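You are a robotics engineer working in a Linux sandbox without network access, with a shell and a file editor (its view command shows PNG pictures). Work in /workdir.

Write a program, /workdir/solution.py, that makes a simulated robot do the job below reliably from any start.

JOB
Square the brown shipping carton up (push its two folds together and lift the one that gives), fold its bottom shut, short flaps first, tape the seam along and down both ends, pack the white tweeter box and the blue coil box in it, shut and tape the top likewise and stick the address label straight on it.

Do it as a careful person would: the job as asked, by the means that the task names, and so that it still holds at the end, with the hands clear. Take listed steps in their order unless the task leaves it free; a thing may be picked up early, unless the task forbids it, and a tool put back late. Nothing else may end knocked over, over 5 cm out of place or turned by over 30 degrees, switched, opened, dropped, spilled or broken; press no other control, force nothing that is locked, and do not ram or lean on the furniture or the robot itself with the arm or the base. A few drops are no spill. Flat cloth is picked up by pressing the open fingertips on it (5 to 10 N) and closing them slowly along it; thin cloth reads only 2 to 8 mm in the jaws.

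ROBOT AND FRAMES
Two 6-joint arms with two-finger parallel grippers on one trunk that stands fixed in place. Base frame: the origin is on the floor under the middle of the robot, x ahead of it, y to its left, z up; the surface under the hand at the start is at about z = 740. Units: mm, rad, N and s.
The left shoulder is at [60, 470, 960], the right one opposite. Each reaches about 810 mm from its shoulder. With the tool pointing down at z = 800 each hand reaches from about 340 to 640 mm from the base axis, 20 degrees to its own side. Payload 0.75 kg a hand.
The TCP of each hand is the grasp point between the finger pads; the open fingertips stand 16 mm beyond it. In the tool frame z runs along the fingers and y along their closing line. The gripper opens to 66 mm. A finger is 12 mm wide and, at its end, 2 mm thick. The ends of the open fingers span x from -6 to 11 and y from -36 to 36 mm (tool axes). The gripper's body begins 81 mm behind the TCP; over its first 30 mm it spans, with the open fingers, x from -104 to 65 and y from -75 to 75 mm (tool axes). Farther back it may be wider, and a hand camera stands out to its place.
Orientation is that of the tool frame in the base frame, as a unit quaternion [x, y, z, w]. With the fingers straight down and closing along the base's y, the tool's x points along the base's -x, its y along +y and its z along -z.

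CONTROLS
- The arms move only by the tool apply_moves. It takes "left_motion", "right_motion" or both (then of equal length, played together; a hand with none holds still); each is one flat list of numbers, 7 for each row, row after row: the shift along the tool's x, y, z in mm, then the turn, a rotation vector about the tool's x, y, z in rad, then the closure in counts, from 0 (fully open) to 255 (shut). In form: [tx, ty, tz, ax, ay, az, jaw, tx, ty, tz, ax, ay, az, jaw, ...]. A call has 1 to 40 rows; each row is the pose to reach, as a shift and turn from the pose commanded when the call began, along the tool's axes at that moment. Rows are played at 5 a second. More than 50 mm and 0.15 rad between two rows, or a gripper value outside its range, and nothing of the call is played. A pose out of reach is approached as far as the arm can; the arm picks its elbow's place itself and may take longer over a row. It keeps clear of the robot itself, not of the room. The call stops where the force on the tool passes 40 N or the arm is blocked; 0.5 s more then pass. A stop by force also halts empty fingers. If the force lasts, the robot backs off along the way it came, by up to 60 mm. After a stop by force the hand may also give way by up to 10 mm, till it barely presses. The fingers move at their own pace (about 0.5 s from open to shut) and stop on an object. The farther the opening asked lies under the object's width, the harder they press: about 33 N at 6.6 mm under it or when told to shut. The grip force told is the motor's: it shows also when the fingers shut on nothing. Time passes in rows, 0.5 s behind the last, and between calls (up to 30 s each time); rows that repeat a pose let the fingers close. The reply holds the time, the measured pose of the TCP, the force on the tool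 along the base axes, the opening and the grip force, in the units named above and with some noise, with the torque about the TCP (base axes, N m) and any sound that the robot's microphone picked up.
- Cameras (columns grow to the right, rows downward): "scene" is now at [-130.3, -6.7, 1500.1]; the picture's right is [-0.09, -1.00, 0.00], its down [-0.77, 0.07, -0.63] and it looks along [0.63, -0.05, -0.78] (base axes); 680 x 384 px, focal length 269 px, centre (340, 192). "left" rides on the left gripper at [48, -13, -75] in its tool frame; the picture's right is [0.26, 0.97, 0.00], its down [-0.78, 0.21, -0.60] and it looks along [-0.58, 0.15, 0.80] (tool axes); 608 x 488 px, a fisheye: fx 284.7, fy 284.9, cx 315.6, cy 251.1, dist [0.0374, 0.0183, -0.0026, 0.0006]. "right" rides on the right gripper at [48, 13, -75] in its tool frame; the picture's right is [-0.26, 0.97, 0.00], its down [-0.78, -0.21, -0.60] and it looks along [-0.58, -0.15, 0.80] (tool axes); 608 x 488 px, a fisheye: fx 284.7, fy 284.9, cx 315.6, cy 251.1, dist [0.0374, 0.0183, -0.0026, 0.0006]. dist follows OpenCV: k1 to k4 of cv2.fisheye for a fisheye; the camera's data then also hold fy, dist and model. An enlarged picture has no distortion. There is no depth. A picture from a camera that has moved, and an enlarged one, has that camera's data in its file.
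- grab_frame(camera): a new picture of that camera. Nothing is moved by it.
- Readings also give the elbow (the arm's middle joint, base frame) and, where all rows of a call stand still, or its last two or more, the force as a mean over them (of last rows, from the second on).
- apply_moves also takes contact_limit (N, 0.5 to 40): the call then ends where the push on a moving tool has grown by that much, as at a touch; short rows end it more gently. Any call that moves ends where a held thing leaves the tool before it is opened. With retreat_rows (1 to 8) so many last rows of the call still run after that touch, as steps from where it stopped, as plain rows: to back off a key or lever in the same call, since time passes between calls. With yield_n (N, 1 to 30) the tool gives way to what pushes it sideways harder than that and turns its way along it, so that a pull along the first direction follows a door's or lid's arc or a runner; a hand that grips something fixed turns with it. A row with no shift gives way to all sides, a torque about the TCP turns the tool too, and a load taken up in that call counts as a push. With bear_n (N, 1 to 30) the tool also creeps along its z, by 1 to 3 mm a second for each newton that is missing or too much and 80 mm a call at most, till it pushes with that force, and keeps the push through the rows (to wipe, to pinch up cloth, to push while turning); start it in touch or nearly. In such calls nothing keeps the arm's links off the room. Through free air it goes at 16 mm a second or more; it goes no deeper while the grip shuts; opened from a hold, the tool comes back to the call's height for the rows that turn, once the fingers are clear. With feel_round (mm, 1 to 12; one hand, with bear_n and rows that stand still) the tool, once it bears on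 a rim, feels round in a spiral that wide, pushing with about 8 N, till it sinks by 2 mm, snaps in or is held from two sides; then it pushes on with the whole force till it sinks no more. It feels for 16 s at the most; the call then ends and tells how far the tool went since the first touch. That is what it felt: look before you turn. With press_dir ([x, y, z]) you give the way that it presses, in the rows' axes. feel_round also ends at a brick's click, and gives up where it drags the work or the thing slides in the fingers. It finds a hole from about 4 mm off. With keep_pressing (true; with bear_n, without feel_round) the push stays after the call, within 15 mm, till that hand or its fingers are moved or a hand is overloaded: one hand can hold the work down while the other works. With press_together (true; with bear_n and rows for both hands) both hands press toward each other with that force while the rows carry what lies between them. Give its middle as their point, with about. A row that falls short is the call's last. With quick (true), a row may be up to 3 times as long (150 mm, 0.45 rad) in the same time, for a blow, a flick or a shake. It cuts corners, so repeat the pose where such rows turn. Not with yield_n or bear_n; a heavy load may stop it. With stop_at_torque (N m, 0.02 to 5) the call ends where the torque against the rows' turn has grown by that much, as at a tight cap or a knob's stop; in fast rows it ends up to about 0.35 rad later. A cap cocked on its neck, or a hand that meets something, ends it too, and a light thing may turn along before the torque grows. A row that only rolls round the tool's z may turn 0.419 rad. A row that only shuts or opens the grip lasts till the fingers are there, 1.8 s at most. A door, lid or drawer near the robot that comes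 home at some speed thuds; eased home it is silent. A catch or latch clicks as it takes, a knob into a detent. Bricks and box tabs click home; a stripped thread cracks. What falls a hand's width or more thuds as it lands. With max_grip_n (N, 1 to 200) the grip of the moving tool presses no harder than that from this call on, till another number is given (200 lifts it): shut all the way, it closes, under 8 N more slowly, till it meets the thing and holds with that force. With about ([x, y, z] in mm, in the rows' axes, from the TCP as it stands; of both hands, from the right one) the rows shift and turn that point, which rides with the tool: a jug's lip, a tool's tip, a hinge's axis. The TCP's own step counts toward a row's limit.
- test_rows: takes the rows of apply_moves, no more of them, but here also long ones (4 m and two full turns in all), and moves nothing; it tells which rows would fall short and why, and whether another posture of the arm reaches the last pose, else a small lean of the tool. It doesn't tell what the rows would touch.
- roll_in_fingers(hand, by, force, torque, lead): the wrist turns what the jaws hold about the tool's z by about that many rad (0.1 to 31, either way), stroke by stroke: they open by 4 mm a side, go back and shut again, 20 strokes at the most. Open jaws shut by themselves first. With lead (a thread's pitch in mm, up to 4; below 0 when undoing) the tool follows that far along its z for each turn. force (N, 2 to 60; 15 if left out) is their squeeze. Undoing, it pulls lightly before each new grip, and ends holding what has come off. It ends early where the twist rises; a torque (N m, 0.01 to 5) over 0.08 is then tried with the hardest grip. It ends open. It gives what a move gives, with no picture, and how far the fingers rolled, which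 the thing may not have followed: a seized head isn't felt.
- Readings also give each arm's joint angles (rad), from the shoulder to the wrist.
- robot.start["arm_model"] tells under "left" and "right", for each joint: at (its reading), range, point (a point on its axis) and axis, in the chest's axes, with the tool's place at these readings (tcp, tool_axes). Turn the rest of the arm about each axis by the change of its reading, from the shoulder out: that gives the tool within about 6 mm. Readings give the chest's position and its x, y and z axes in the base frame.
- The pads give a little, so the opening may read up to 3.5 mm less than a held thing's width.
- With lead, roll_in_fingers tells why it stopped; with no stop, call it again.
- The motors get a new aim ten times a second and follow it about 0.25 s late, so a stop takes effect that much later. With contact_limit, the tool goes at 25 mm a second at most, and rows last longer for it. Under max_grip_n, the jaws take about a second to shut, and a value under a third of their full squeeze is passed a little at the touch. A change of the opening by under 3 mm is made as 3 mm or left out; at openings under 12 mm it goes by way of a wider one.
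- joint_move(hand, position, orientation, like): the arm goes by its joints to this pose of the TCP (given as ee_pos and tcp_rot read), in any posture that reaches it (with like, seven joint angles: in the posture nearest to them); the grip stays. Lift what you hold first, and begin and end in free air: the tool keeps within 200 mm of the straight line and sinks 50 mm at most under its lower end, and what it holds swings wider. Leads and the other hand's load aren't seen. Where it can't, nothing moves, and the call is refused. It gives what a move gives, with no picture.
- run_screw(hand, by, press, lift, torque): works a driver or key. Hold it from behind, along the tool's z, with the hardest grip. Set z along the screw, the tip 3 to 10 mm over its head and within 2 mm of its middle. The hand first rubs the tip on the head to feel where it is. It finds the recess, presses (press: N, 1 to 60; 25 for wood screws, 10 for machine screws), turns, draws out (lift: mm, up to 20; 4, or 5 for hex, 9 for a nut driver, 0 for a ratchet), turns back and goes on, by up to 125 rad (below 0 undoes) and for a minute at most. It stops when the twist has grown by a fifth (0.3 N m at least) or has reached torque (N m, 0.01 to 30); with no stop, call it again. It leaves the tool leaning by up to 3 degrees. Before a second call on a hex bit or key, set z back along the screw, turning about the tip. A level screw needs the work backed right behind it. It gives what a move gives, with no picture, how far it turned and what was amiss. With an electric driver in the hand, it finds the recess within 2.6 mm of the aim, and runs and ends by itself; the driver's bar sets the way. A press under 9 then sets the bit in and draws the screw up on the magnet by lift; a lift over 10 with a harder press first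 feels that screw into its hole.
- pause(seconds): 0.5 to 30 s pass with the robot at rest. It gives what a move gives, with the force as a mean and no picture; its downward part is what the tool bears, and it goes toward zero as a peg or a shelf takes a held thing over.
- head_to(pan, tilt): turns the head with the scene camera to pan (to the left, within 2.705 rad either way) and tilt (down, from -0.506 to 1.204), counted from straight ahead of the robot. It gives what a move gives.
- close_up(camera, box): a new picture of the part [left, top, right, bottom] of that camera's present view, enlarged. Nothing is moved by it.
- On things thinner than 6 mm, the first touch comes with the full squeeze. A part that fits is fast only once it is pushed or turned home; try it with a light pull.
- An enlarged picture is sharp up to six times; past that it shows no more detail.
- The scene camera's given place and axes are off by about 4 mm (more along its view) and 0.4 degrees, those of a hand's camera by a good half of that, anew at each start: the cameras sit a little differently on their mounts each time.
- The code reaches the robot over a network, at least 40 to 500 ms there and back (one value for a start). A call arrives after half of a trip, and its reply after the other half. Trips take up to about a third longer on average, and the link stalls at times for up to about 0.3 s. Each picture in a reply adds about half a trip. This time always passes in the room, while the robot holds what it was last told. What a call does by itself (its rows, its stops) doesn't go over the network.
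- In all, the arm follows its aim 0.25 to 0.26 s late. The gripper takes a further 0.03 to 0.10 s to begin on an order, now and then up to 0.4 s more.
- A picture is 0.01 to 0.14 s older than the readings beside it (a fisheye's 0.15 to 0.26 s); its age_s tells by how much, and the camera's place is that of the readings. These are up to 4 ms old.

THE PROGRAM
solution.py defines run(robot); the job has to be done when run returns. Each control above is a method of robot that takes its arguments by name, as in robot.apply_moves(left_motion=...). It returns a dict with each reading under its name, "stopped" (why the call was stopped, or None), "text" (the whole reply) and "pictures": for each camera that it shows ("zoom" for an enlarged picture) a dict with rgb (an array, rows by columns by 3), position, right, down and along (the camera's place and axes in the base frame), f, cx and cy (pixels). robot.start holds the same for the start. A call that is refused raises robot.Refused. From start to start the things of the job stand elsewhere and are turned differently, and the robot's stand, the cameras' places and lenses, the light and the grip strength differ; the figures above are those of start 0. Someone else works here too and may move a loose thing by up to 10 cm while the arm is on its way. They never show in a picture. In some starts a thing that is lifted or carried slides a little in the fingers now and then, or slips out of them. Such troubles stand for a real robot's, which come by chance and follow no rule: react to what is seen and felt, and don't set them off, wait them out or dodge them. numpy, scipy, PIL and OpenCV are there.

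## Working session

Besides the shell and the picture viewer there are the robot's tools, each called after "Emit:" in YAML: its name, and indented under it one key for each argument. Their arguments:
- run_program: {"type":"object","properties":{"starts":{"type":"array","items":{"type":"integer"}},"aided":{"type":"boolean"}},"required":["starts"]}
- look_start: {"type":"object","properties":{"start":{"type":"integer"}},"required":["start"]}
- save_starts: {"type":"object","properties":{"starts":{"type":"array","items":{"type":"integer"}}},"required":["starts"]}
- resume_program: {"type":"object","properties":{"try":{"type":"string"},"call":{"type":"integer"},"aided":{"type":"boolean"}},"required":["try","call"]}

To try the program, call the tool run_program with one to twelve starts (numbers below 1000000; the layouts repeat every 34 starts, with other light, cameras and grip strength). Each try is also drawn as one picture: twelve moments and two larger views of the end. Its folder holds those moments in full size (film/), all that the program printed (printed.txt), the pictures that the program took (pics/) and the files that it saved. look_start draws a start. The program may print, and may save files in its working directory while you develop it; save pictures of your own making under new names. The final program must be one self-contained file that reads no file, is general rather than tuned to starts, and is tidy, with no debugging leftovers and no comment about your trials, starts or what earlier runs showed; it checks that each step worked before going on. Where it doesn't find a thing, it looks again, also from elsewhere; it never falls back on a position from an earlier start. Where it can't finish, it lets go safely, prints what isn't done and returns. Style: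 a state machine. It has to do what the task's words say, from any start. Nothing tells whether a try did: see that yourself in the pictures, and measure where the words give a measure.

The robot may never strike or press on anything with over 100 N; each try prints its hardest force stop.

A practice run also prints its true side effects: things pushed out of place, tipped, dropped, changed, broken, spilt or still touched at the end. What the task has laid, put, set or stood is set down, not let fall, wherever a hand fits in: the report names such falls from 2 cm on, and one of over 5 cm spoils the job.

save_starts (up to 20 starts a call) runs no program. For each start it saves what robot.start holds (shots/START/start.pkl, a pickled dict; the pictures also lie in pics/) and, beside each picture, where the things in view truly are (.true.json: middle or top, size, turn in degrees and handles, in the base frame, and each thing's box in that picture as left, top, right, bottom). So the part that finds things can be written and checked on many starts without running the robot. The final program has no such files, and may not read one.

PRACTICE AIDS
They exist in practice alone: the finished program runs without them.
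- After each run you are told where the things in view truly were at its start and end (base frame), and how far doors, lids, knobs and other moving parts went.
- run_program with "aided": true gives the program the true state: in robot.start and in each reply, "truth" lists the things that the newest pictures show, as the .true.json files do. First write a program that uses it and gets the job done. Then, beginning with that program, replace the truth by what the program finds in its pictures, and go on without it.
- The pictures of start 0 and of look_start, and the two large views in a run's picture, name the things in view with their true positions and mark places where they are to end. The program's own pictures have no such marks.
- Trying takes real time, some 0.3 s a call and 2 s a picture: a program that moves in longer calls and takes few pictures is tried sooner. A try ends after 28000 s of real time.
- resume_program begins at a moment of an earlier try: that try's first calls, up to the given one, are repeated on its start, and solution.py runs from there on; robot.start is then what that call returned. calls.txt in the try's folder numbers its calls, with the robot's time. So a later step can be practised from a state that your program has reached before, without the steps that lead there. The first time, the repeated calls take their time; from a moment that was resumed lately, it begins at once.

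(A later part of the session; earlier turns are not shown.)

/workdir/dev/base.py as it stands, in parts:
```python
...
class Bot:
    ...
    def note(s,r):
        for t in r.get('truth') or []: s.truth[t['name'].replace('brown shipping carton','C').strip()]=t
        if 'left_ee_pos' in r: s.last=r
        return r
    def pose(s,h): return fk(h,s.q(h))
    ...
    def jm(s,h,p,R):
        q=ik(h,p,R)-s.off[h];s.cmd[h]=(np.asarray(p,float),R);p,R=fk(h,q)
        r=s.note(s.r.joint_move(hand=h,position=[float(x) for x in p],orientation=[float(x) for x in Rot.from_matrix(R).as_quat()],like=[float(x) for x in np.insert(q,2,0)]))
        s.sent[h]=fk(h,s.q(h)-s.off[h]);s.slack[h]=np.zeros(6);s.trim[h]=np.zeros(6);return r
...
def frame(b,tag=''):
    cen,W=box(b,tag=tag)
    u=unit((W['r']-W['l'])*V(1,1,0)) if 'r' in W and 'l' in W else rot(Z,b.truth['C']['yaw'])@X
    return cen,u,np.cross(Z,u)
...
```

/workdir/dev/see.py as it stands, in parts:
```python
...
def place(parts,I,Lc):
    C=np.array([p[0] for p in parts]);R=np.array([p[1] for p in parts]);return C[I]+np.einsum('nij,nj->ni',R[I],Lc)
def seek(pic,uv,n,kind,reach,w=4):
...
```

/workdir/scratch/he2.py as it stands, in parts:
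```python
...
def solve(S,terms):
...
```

View /workdir/scratch/m.png

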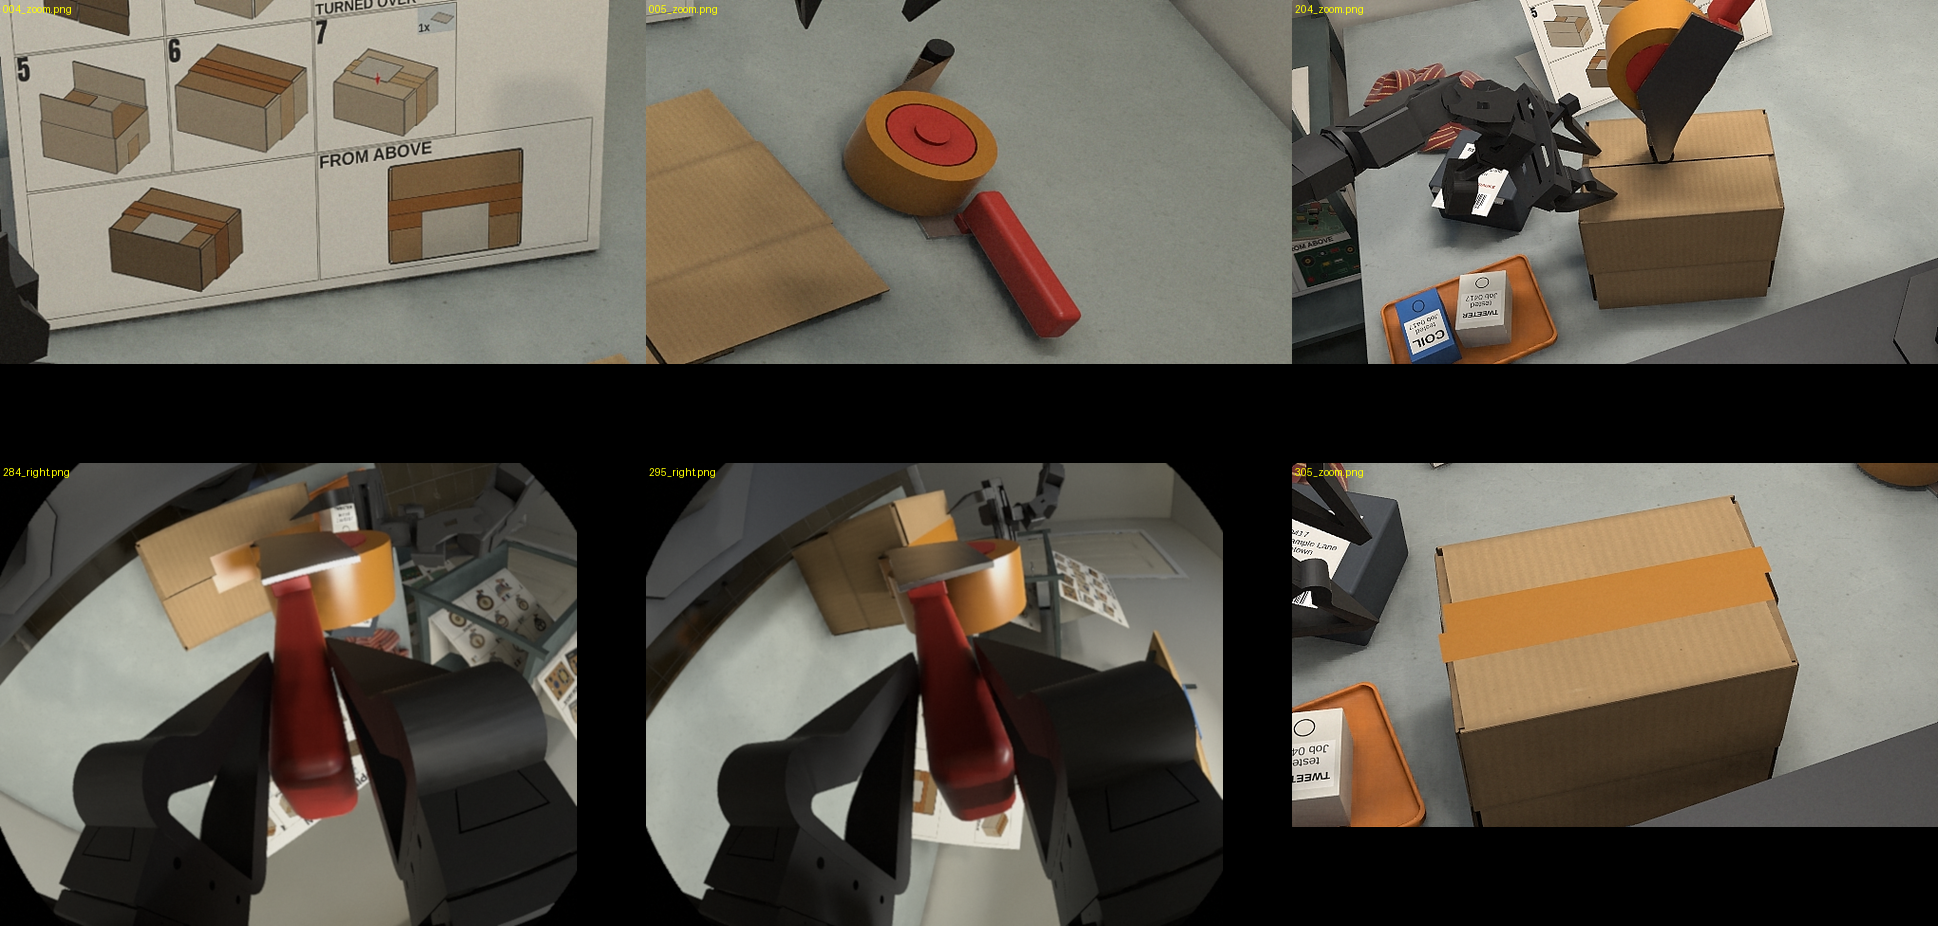

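```bash
mkdir -p /workdir/src; cd /workdir; cat > src/a_geometry.py <<'EOF'
"""Square, fold, tape, pack, shut and label a shipping carton with two arms.

The job is a state machine (class Job, at the end of the file). Things are found by fitting simple solid
models to the pictures; the same fit calibrates the arms and the cameras. Lengths are in mm, and angles
are in degrees except for joint angles and rotation vectors.
"""
import functools
import itertools
from collections import namedtuple

import cv2
import numpy as np
from scipy.ndimage import map_coordinates
from scipy.spatial.transform import Rotation

# ---------------------------------------------------------------- geometry

X, Y, Z = np.eye(3)
LEFT, RIGHT = HANDS = 'left', 'right'
TABLE = 740.0


class Trouble(Exception):
    """A step did not go as planned."""


def vec(*values):
    return np.array(values, float)


def norm(v):
    return float(np.linalg.norm(v))


def unit(v):
    return np.asarray(v, float) / norm(v)


def at(point, z):
    """The point's place on the table, at height z."""
    return vec(point[0], point[1], z)


def matrix(rotvec):
    return cv2.Rodrigues(np.asarray(rotvec, float))[0]


def rotvec(rotation):
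    return Rotation.from_matrix(rotation).as_rotvec()


def turn(axis, angle):
    return matrix(unit(axis) * np.radians(angle))


def sin(angle):
    return np.sin(np.radians(angle))


def cos(angle):
    return np.cos(np.radians(angle))


def heading(angle):
    return vec(cos(angle), sin(angle), 0)


def azimuth(v):
    return float(np.degrees(np.arctan2(v[1], v[0])))


def wrap(angle, period=360):
    return (angle + period / 2) % period - period / 2


def ramp(x, low, high):
    return np.clip((x - low) / (high - low), 0, 1)


def tool(toward, tilt=0.0, roll=0.0):
    """Fingers that lean from straight down toward an azimuth; at roll 0 they close across the lean."""
    return turn(Z, toward) @ turn(Y, -tilt) @ np.diag([-1.0, 1, -1]) @ turn(Z, roll)


Pose = namedtuple('Pose', 'place axes gap', defaults=[None])
OPEN = 66.0
TIP = vec(0, 0, 16)


def put(point, axes, gap=None, on=TIP):
    """The pose that brings the tool's point `on` to `point`."""
    return Pose(point - axes @ on, axes, gap)


def shifted(pose, by, gap=None):
    return Pose(pose.place + by, pose.axes, pose.gap if gap is None else gap)


def between(a, b, share):
    return Pose(a.place + (b.place - a.place) * share, a.axes @ matrix(rotvec(a.axes.T @ b.axes) * share), b.gap)


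def steps(a, b, length, angle):
    """How many steps of at most this length and angle (rad) lead from pose a to pose b."""
    return int(np.ceil(max(norm(b.place - a.place) / length, norm(rotvec(a.axes.T @ b.axes)) / angle, 1e-6)))


# ---------------------------------------------------------------- arm kinematics

SHOULDER = {LEFT: vec(60, 470, 960), RIGHT: vec(60, -470, 960)}
MIRROR = {LEFT: -1, RIGHT: 1}
UPPER_ARM, FOREARM, HAND = vec(59.55, 0, 300), 300.0, 199.7
# The joint ranges, narrowed to keep off the stretched elbow and the straight wrist.
LOWEST = np.radians([-170, -100, 19, -173, 9, -173])
HIGHEST = np.radians([170, 69, 172, 173, 124, 173])
PLATFORM = vec(180, 0, 833)
GRIPPER = vec(*[(0, y, 16) for y in (-36, 36)], *[(x, y, -72) for x in (-40, 27) for y in (-76, 76)],
              *[(-115, y, z) for y in (-22, 22) for z in (-90, -135)], (62, 0, -70))


def about_z(a):
    c, s = np.cos(a), np.sin(a)
    return np.array([[c, -s, 0], [s, c, 0], [0, 0, 1]])


def about_y(a):
    c, s = np.cos(a), np.sin(a)
    return np.array([[c, 0, s], [0, 1, 0], [-s, 0, c]])


def forward(hand, q):
    s = MIRROR[hand]
    upper = about_z(s * q[0]) @ about_y(q[1])
    fore = upper @ about_y(q[2])
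    axes = fore @ about_z(s * q[3]) @ about_y(q[4]) @ about_z(s * q[5])
    return Pose(SHOULDER[hand] + upper @ UPPER_ARM + fore[:, 2] * FOREARM + axes[:, 2] * HAND, axes)


def wrist(hand, pose):
    return pose.place - pose.axes[:, 2] * HAND - SHOULDER[hand]


def inverse(hand, pose):
    """Joint angles for the pose; out of reach, the elbow's angle comes out beyond its range."""
    s, w = MIRROR[hand], wrist(hand, pose)
    upper, bend = norm(UPPER_ARM), np.arctan2(UPPER_ARM[0], UPPER_ARM[2])
    c = (w @ w - upper ** 2 - FOREARM ** 2) / (2 * upper * FOREARM)
    elbow = np.arccos(np.clip(c, -1, 1)) - max(c - 1, 0) * 5
    swing = np.arctan2(w[1], w[0])
    lift = np.arctan2(np.hypot(w[0], w[1]), w[2]) - np.arctan2(FOREARM * np.sin(elbow), upper + FOREARM * np.cos(elbow))
    m = (about_z(swing) @ about_y(lift + elbow)).T @ pose.axes
    return vec(s * swing, lift - bend, elbow + bend, s * np.arctan2(m[1, 2], m[0, 2]),
               np.arccos(np.clip(m[2, 2], -1, 1)), s * np.arctan2(m[2, 1], -m[2, 0]))


def hull(pose):
    """The gripper's outermost points."""
    return pose.place + GRIPPER @ pose.axes.T


def room(hand, pose):
    """The room, in degrees or steps of 3 mm, that is left to the joints' ends and to the robot's own body."""
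    q, w, points = inverse(hand, pose), wrist(hand, pose), hull(pose)
    joints = np.degrees(min((q - LOWEST).min(), (HIGHEST - q).min()))
    platform = np.maximum(points[:, 0] - PLATFORM[0], points[:, 2] - PLATFORM[2]).min() - 20
    return min(joints, (np.hypot(w[0], w[1]) - 175) / 3, platform / 3)


def ease(plan):
    """The least room along a plan, which gives each hand a list of poses; below 0 it can't be played."""
    least = np.inf
    for hand, poses in plan.items():
        path = poses[:1]
        for a, b in zip(poses, poses[1:]):
            n = steps(a, b, 40, 0.2)
            path += [between(a, b, k / n) for k in range(1, n + 1)]
        jump = np.abs(np.diff([inverse(hand, p) for p in path + path[-1:]], axis=0)).max()
        least = min(least, min(room(hand, p) for p in path), 100 * (1.2 - jump))
    return least


def easiest(options, plan_of, enough=8.0):
    """The first option whose plan leaves enough room, else the one that leaves the most."""
    best = (0.0, None)
    for option in options:
        best = max(best, (ease(plan_of(option)), option), key=lambda rated: rated[0])
        if best[0] >= enough:
            break
    if best[1] is None:
        raise Trouble('out of reach')
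    return best[1]
EOF
cat > src/b_vision.py <<'EOF'


# ---------------------------------------------------------------- pictures

def project(picture, points):
    d = np.atleast_2d(points) - picture['position']
    x, y, z = d @ picture['right'], d @ picture['down'], d @ picture['along']
    if picture.get('model') == 'fisheye':
        r = np.hypot(x, y) + 1e-9
        t = np.arctan2(r, z)
        z = r / (t * np.polyval([*picture['dist'][::-1], 1], t * t))
    return np.stack([picture['cx'] + picture['f'] * x / z, picture['cy'] + picture.get('fy', picture['f']) * y / z], -1)


def rays(picture, pixels):
    x = (pixels[:, 0] - picture['cx']) / picture['f']
    y = (pixels[:, 1] - picture['cy']) / picture.get('fy', picture['f'])
    z = np.ones(len(x))
    if picture.get('model') == 'fisheye':
        t = r = np.hypot(x, y) + 1e-9
        for _ in range(10):
            t = r / np.polyval([*picture['dist'][::-1], 1], t * t)
        z = r / np.tan(t)
    d = np.outer(x, picture['right']) + np.outer(y, picture['down']) + np.outer(z, picture['along'])
    return d / np.linalg.norm(d, axis=1, keepdims=True)


def colours(picture):
    """For each colour of the job, how surely each pixel has it; the grey table is the reference."""
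    maps = picture['maps']
    if not maps:
        image = cv2.GaussianBlur(picture['rgb'].astype(np.float32), (0, 0), 0.8)
        r, g, b = np.moveaxis(np.log(image + 4), 2, 0)
        warm, green, light = r - b, g - (r + b) / 2, image.max(2)
        grey = (np.abs(warm) < 0.22) & (np.abs(green) < 0.1) & (light > 90)
        plain = [np.median(m[grey]) for m in (warm, green, light)] if grey.mean() > 0.02 else (0.03, 0.02, 170)
        warm, green, light = warm - plain[0], green - plain[1], light / plain[2]
        lit, red = ramp(light, 0.16, 0.26), ramp(-green, 0.13, 0.23)
        neutral = 1 - ramp(np.abs(warm - 0.08), 0.2, 0.4)
        maps.update(card=ramp(warm, 0.17, 0.33) * lit * (1 - red), orange=ramp(warm, 0.62, 0.85) * lit * (1 - red),
                    red=red * ramp(warm, 0.2, 0.4) * lit, blue=ramp(-warm, 0.3, 0.55) * lit,
                    white=neutral * ramp(light, 0.45, 0.65), bright=neutral * ramp(light, 1.05, 1.2),
                    dark=(1 - ramp(light, 0.35, 0.55)) * (1 - ramp(np.abs(warm), 0.25, 0.45)),
                    warm=warm, light=np.log(light + 0.05))
        for name in maps:
            maps[name] = maps[name].astype(np.float16)
    return maps


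def sample(picture, colour, pixels):
    """A colour map's values at these pixels."""
    values = colours(picture)[colour].astype(np.float32)
    return map_coordinates(values, [pixels[..., 1] - 0.5, pixels[..., 0] - 0.5], order=1, mode='nearest')


def inside(picture, pixels, rim=0):
    height, width = picture['rgb'].shape[:2]
    return ((pixels > rim) & (pixels < vec(width, height) - rim)).all(-1)


# ---------------------------------------------------------------- solid models

Shape = namedtuple('Shape', 'corners normals depths edges faces')
Solid = namedtuple('Solid', 'place axes shape colour')


@functools.lru_cache(None)
def prism(outline, height):
    """A convex outline (anticlockwise) in the xy plane, given a height about that plane."""
    flat, n = np.array(outline, float), len(outline)
    corners = np.vstack([np.c_[flat, np.full(n, z)] for z in (-height / 2, height / 2)])
    normals = np.array([unit(np.cross(corners[(i + 1) % n] - corners[i], Z)) for i in range(n)] + [-Z, Z])
    edges, faces = [], []
    for i in range(n):
        j = (i + 1) % n
        edges += [(i, j), (n + i, n + j), (j, n + j)]
        faces += [(i, n), (i, n + 1), (i, j)]
    return Shape(corners, normals, (corners @ normals.T).max(0), np.array(edges), np.array(faces))


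def block(length, width, height):
    x, y = length / 2, width / 2
    return prism(((-x, -y), (x, -y), (x, y), (-x, y)), height)


def drum(radius, height):
    return prism(tuple((radius * cos(a), radius * sin(a)) for a in range(0, 360, 15)), height)


def corners(solid):
    return solid.place + solid.shape.corners @ solid.axes.T


def first_hit(solids, eye, directions):
    """For each ray, the number of the nearest solid on it (-1 for none) and its distance."""
    nearest, distance = np.full(len(directions), -1), np.full(len(directions), np.inf)
    for i, solid in enumerate(solids):
        normals = solid.shape.normals @ solid.axes.T
        slope = directions @ normals.T + 1e-12
        t = (solid.shape.depths - normals @ (eye - solid.place)) / slope
        enter, leave = np.where(slope < 0, t, -np.inf).max(1), np.where(slope > 0, t, np.inf).min(1)
        hit = (0 < enter) & (enter < leave) & (enter < distance)
        nearest[hit], distance[hit] = i, enter[hit]
    return nearest, distance


def carried(solids, owners, points):
    """Points given in their owners' axes, in the base frame."""
    places, axes = np.array([s.place for s in solids]), np.array([s.axes for s in solids])
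    return places[owners] + np.einsum('nij,nj->ni', axes[owners], points)


Outline = namedtuple('Outline', 'owners points pixels normals colours behind')
ALIKE = {'card': ('card', 'orange'), 'orange': ('card', 'orange'), 'white': ('white', 'bright')}


def outline(picture, solids, spacing=8.0):
    """Points on the solids' visible contours where the colour should change, with outward normals."""
    eye, owners, points, tangents = picture['position'], [], [], []
    for i, solid in enumerate(solids):
        shape = solid.shape
        facing = shape.normals @ ((eye - solid.place) @ solid.axes) > shape.depths
        contour = facing[shape.faces[:, 0]] != facing[shape.faces[:, 1]]
        for a, b in shape.corners[shape.edges[contour & (solid.colour not in (None, 'dark'))]]:
            n = int(norm(b - a) / spacing)
            owners += [i] * n
            points += [a + (b - a) * (k + 1) / (n + 1) for k in range(n)]
            tangents += [solid.axes @ unit(b - a)] * n
    owners, points = np.array(owners), np.array(points)
    places = carried(solids, owners, points)
    pixels = project(picture, places)
    along = project(picture, places + np.array(tangents)) - pixels
    normals = along[:, ::-1] * vec(1, -1) / (np.linalg.norm(along, axis=1, keepdims=True) + 1e-9)
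    middles = np.array([corners(s).mean(0) for s in solids])[owners]
    normals *= -np.sign(((project(picture, places + (middles - places) * 0.01) - pixels) * normals).sum(1))[:, None]
    names = np.array([str(s.colour) for s in solids] + ['table'])
    distance = np.linalg.norm(places - eye, axis=1)
    keep = inside(picture, pixels, 6) & ((places - eye) @ picture['along'] > 0.45 * distance)
    owners, points, pixels, normals, distance = (a[keep] for a in (owners, points, pixels, normals, distance))
    hit, depth = first_hit(solids, eye, rays(picture, pixels - normals * 0.3))
    keep = (names[hit] == names[owners]) & (depth > distance - 15)
    for out in (1.5, 4):
        hit, depth = first_hit(solids, eye, rays(picture, pixels + normals * out))
        alike = [other in ALIKE.get(own, (own,)) for own, other in zip(names[owners], names[hit])]
        keep &= ~np.array(alike, bool) & (depth > distance - 4)
    return Outline(owners[keep], points[keep], pixels[keep], normals[keep], names[owners][keep], names[hit][keep])


def edges_near(picture, line, reach, width=4):
    """How far out from each contour point its colour ends, whether it does, and whether an arm hides it."""
    offsets = np.arange(-reach - width, reach + width + 1)
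    pixels = line.pixels[:, None] + line.normals[:, None] * offsets[:, None]
    profile = np.zeros(pixels.shape[:2])
    for colour in set(line.colours):
        profile[line.colours == colour] = sample(picture, colour, pixels[line.colours == colour])
    side = np.linspace(0.5, 1, width)
    windows = functools.partial(np.lib.stride_tricks.sliding_window_view, window_shape=2 * width + 1, axis=1)
    drop = windows(profile) @ np.r_[side, 0, -side[::-1]] / side.sum()
    hidden = windows(sample(picture, 'dark', pixels))[:, :, width + 2:].mean(2) > 0.5
    hidden &= (line.behind != 'dark')[:, None]
    best = np.argmax(drop * ~hidden - 0.25 * np.abs(offsets[width:-width]) / reach, 1)
    rows, k = np.arange(len(best)), np.clip(best, 1, 2 * reach - 1)
    a, b, c = drop[rows, k - 1], drop[rows, k], drop[rows, k + 1]
    offset = k - reach + np.clip((a - c) / (2 * np.minimum(a - 2 * b + c, -1e-6)), -1, 1)
    return offset, (b > 0.45) & ~hidden[rows, best] & (k == best), hidden[:, reach]


Fit = namedtuple('Fit', 'values share count')


def fit(model, guess, spread, reaches=(14, 8, 5, 4), spacing=8.0):
    """Adjusts values till the contours of model(values) = (solids, pictures) lie on the pictures' edges."""
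    guess, spread = np.array(guess, float), np.array(spread, float)
    values = guess.copy()
    for reach in reaches:
        solids, pictures = model(values)
        found, visible = [], 0
        for i, picture in enumerate(pictures):
            line = outline(picture, solids, spacing)
            if len(line.owners):
                offset, good, hidden = edges_near(picture, line, reach)
                visible += (good | ~hidden).sum()
                targets = line.pixels + line.normals * offset[:, None]
                found.append((i, line.owners[good], line.points[good], line.normals[good], targets[good]))

        def misses(trial):
            solids, pictures = model(trial)
            return np.concatenate([((project(pictures[i], carried(solids, owners, points)) - targets) * normals).sum(1)
                                   for i, owners, points, normals, targets in found] + [[]])

        miss = misses(values)
        if len(miss) < 8:
            return Fit(values, 0.0, 0)
        slopes = np.stack([(misses(values + step * 0.01) - miss) / 0.01 for step in np.diag(spread)], 1)
        change = np.zeros(len(values))
        for scale in (reach / 2, reach / 3, max(1, reach / 5), max(0.8, reach / 8)):
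            weight = 0.25 / (1 + ((miss + slopes @ change) / scale) ** 2) ** 2
            change = -np.linalg.solve(slopes.T @ (slopes * weight[:, None]) + np.eye(len(values)),
                                      slopes.T @ (weight * miss) + (values - guess) / spread)
        values = values + change * spread
    count = int((np.abs(miss + slopes @ change) < 2).sum())
    return Fit(values, count / visible, count)


def from_above(picture, colour, middle, half, cell):
    """A colour map as seen on the level plane through `middle`; rows run along x, columns along y."""
    line = np.arange(-half, half + 1) * cell
    grid = middle + np.stack(np.meshgrid(line, line, [0.0], indexing='ij'), -1).reshape(-1, 3)
    pixels = project(picture, grid)
    return (sample(picture, colour, pixels) * inside(picture, pixels)).reshape(len(line), -1).astype(np.float32)


def search(picture, model, guess, reach, turns):
    """The place and turn at which model([x, y, yaw, ...]) best matches the picture's colours, and how well (0 to 1)."""
    eye, points = picture['position'], np.vstack([corners(s) for s in model(guess) if s.colour])
    middle = at(guess, points[:, 2].mean())
    size = np.linalg.norm(points - middle, axis=1).max() * 1.3
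    cell = np.clip(size / 40, 2.5, 6)
    half, extra = int(size / cell) + 6, int(reach / cell)
    names = sorted({s.colour for s in model(guess) if s.colour})
    maps = [from_above(picture, name, middle, half + extra, cell) for name in names]
    best = (-1.0, None)
    for yaw in guess[2] + np.array(turns, float):
        drawn = np.zeros((2 * half + 1,) * 2, np.uint8)
        for solid in sorted(model([*guess[:2], yaw, *guess[3:]]), key=lambda s: -norm(s.place - eye)):
            d = corners(solid) - eye
            cells = ((eye + d * ((middle[2] - eye[2]) / d[:, 2:]) - middle)[:, 1::-1] / cell + half) * 16
            cv2.fillConvexPoly(drawn, cv2.convexHull(cells.astype(np.int32)),
                               names.index(solid.colour) + 1 if solid.colour else 255, shift=4)
        score = 0
        for k, values in enumerate(maps):
            own = (drawn == k + 1).astype(np.float32)
            ring = cv2.dilate(own, np.ones((9, 9))) * (drawn != k + 1) * (drawn != 255)
            score = score + cv2.matchTemplate(values, own / max(own.sum(), 1) - ring / max(ring.sum(), 1), cv2.TM_CCORR)
        i, j = np.unravel_index(np.argmax(score), score.shape)
        if score[i, j] / len(maps) > best[0]:
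            best = score[i, j] / len(maps), vec(guess[0] + (i - extra) * cell, guess[1] + (j - extra) * cell, yaw, *guess[3:])
    return best
EOF
cat > src/c_things.py <<'EOF'


# ---------------------------------------------------------------- the things of the job
# Each model turns [x, y, yaw, ...] into solids.

LENGTH, WIDTH, WALL, FLAP, CARD = 220.0, 150.0, 101.0, 74.0, 3.5
LONG_HINGE, SHORT_HINGE = 52.0, 48.0            # from the middle of the walls
FLAT_LENGTH, FLAT_WIDTH = 372.0, 252.0
BOXES = {'white': (56.0, 75.0, 48.0), 'blue': (50.0, 85.0, 40.0)}
TRAY, TRAY_FLOOR = (190.0, 140.0, 13.0), TABLE + 5
LABEL, FEEDER_TOP = (114.0, 76.0), TABLE + 75
HANDLE = vec(-234.5, 33.5, 0)                   # in the gun's axes: from the roller, x along the handle
GUN_MIDDLE = TABLE + 29


def placed(values, z, parts):
    axes = turn(Z, values[2])
    return [Solid(at(values, z) + axes @ vec(*offset), axes, shape, colour) for offset, shape, colour in parts]


def flat_carton(values):
    """About its middle; the yaw points from the short top panel to the long one."""
    return placed(values, TABLE, [((-75, 0, 1.75), block(222, FLAT_WIDTH, CARD), 'card'),
                                  ((75, 0, 10.5), block(222, FLAT_WIDTH, CARD), 'card'),
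                                  ((0, 0, 6), block(FLAT_LENGTH, 244, 9), 'card')])


def tube(middle, axes, shear, upper, lower):
    """The opened carton: x runs along the long walls, z along the tube. The flaps at its two ends are folded
    inward by the angles in `upper` and `lower`, in the order -x, +x, -y, +y."""
    across = heading(shear)
    solids = []
    for k, (offset, along, length, hinge) in enumerate([
            (-X * LENGTH / 2, -across, WIDTH, SHORT_HINGE), (X * LENGTH / 2, across, WIDTH, SHORT_HINGE),
            (-across * WIDTH / 2, X, LENGTH, LONG_HINGE), (across * WIDTH / 2, -X, LENGTH, LONG_HINGE)]):
        out = np.cross(along, Z)
        wall = np.stack([along, -out, Z], 1)
        solids.append(Solid(middle + axes @ (offset + out * CARD / 2), axes @ wall, block(length + 3, CARD, WALL), 'card'))
        for end, angle in ((1, upper[k]), (-1, lower[k])):
            flap = wall @ turn(X, -end * angle)
            place = offset + Z * end * hinge + flap @ vec(0, -CARD / 2, end * FLAP / 2)
            solids.append(Solid(middle + axes @ place, axes @ flap, block(length - 4, CARD, FLAP), 'card'))
    return solids


def lying_carton(values, shut=False):
    """On a long wall: [x, y, yaw, shear], with the bottom toward -y of its yaw, or shut and toward +y."""
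    middle = at(values, TABLE + CARD + WIDTH / 2 * sin(values[3]))
    return tube(middle, turn(Z, values[2]) @ turn(X, 90), values[3], [0] * 4, [90 * shut] * 4)


def wall_middle(on_flaps):
    return TABLE + LONG_HINGE + (FLAP if on_flaps else 0.3)


def standing_carton(values, on_flaps):
    """On its top flaps or on its shut bottom: [x, y, yaw, shear, four upper flap angles]."""
    return tube(at(values, wall_middle(on_flaps)), turn(Z, values[2]), values[3], values[4:8], [90 * (not on_flaps)] * 4)


def tray(values):
    return placed(values, TABLE, [((0, 0, 9), block(TRAY[0] - 2, TRAY[1] - 2, 8), 'orange')])


def box(name, values, floor=TRAY_FLOOR):
    width, length, height = BOXES[name]
    parts = [((0, 0, height / 2 - 0.5), block(width, length, height - 1), name)]
    if name == 'white':
        parts.append(((0, 0, height - 0.5), block(width, length, 1), 'bright'))
    return placed(values, floor, parts)


def feeder(values):
    """About the label's middle; the yaw points from the label's free end into the feeder."""
    return placed(values, TABLE, [((30, 0, 36), block(108, 118, 72), 'dark'), ((0, 0, 75), block(*LABEL, 0.5), 'white')])


def label(values, z):
    return placed(values, z, [((0, 0, 0), block(*LABEL, 0.5), 'white')])


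def gun(roller, axes):
    """The tape gun about its roller; z points to the side that is up as it lies."""
    plate = prism(((8, -5), (6, 12), (-95, 62), (-172, 62), (-172, 0), (-80, -14)), 3)
    parts = [((-105.5, 59, 1), drum(54, 48), 'orange'), (HANDLE, block(120, 22, 32), 'red'),
             ((0, 0, -27.5), plate, None), ((0, 0, 0), drum(12, 52), None)]
    return [Solid(roller + axes @ vec(*offset), axes, shape, colour) for offset, shape, colour in parts]


def lying_gun(values):
    """About the middle of its handle."""
    axes = turn(Z, values[2])
    return gun(at(values, GUN_MIDDLE) - axes @ HANDLE, axes)
EOF
cat > tools/lib.py <<'EOF'
"""dev helper: from lib import * gives the program's names plus drawing aids"""
import glob as _g,pickle,json,time,sys,os
for _f in sorted(_g.glob('/workdir/src/[a-y]_*.py')): exec(compile(open(_f).read(),_f,'exec'),globals())
np.set_printoptions(precision=1,suppress=True,linewidth=200)
def loadpic(f):
    c=json.load(open(f.replace('.png','.json')))
    for k in ('position','right','down','along'): c[k]=np.array(c[k])
    c['rgb']=cv2.imread(f)[:,:,::-1].copy();c['maps']={};return c
def draw(pic,solids,col=(0,255,0),im=None):
    if im is None: im=np.ascontiguousarray(pic['rgb'][:,:,::-1]).copy()
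    for p in outline(pic,solids,3).pixels: im[int(p[1]),int(p[0])]=col
    return im
def wire(pic,solids,col=(0,255,0),im=None):
    if im is None: im=np.ascontiguousarray(pic['rgb'][:,:,::-1]).copy()
    for s in solids:
        c=corners(s)
        for a,b in s.shape.edges:
            P=project(pic,np.linspace(c[a],c[b],6))
            if np.abs(P).max()<5000: cv2.polylines(im,[(P*16-8).astype(np.int32)],False,col,1,cv2.LINE_AA,4)
    return im
def mont(ims,cols,scale=1,out='/workdir/scratch/m.png'):
    H=max(i.shape[0] for i in ims);W=max(i.shape[1] for i in ims);rows=-(-len(ims)//cols);M=np.zeros((rows*H,cols*W,3),np.uint8)
    for k,i in enumerate(ims): M[k//cols*H:k//cols*H+i.shape[0],k%cols*W:k%cols*W+i.shape[1]]=i
    cv2.imwrite(out,cv2.resize(M,None,fx=scale,fy=scale,interpolation=cv2.INTER_AREA))
def truth_of(s):
    T={}
    for c in ('scene','left','right'):
        for t in json.load(open(f'/workdir/shots/{s}/pics/000_{c}.true.json'))['things']: T[t['name'].replace('brown shipping carton','C').strip()]=t
    return T
EOF
cat > scratch/t1.py <<'EOF'
import sys;sys.path.insert(0,'/workdir/tools')
from lib import *
ims=[]
p=loadpic(_g.glob('runs/003*/pics/005_zoom.png')[0]) if 0 else None
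import glob
p=loadpic(glob.glob('runs/003*/pics/005_zoom.png')[0]);st=int(glob.glob('runs/003*')[0].split('start')[1]);g=truth_of(st)['red tape gun'];v=[*g['handles'][0][:2],g['yaw']]
f=fit(lambda x:(lying_gun(x),[p]),v,[10,10,5]);print(v,f);ims.append(wire(p,lying_gun(f.values)))
p=loadpic('runs/056_start27/pics/305_zoom.png');m=lambda x:standing_carton(x,True)
s,v=search(p,m,[360,-200,-90,90,90,90,90,90],60,range(-30,31,6));f=fit(lambda x:(m(x),[p]),v,[10,10,5,3,1,1,1,1]);print(s,v,f);ims.append(wire(p,m(f.values)))
p=loadpic('runs/069_start27/pics/365_scene.png');m=lambda x:standing_carton(x,False)
t=time.time();s,v=search(p,m,[380,-300,-90,90,0,0,0,0],300,range(-90,90,8));f=fit(lambda x:(m(x),[p]),v,[10,10,5,3,5,5,5,5],(6,4,3));print(s,v,f,time.time()-t);ims.append(wire(p,m(f.values)))
p=loadpic('runs/073_start27/pics/004_zoom.png');s,v=search(p,feeder,[500,0,0],60,range(-45,46,6));f=fit(lambda x:(feeder(x),[p]),v,[10,10,5]);print(s,v,f);ims.append(wire(p,feeder(f.values)))
p=loadpic('runs/069_start27/pics/366_zoom.png');m=lambda x:tray(x[:3])+box('white',x[3:6])+box('blue',x[6:9]);f=fit(lambda x:(m(x),[p]),[335,67,95,335,41,77,330,111,97],[10,10,5]*3);print(f);ims.append(wire(p,m(f.values)))
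mont(ims,2,1.3)
EOF
python3 scratch/t1.py
```

```text
[342.0, -677.0, 0.0] Fit(values=array([ 349.7, -679.9,   -0.7]), share=np.float64(0.703125), count=45)
0.8735145 [ 302.9 -188.6  -96.    90.    90.    90.    90.    90. ] Fit(values=array([ 299.1, -188.8,  -96.7,   87.9,   90. ,   90. ,   90. ,   90.1]), share=np.float64(0.7808219178082192), count=114)
0.8667195 [ 317.2 -242.9  -92.    90.     0.     0.     0.     0. ] Fit(values=array([ 327.7, -248.7,  -94.1,   90.3,    0.4,    1.1,   -0.8,    1.5]), share=np.float64(0.9901960784313726), count=202) 0.0928192138671875
0.4305211 [511.4  11.4 -33. ] Fit(values=array([508.3,  10.8, -32.5]), share=np.float64(0.5869565217391305), count=27)
Fit(values=array([335.6,  65.3,  95.5, 335.5,  39.1,  77.2, 331.2, 109.4,  98.1]), share=np.float64(0.6875), count=99)
```

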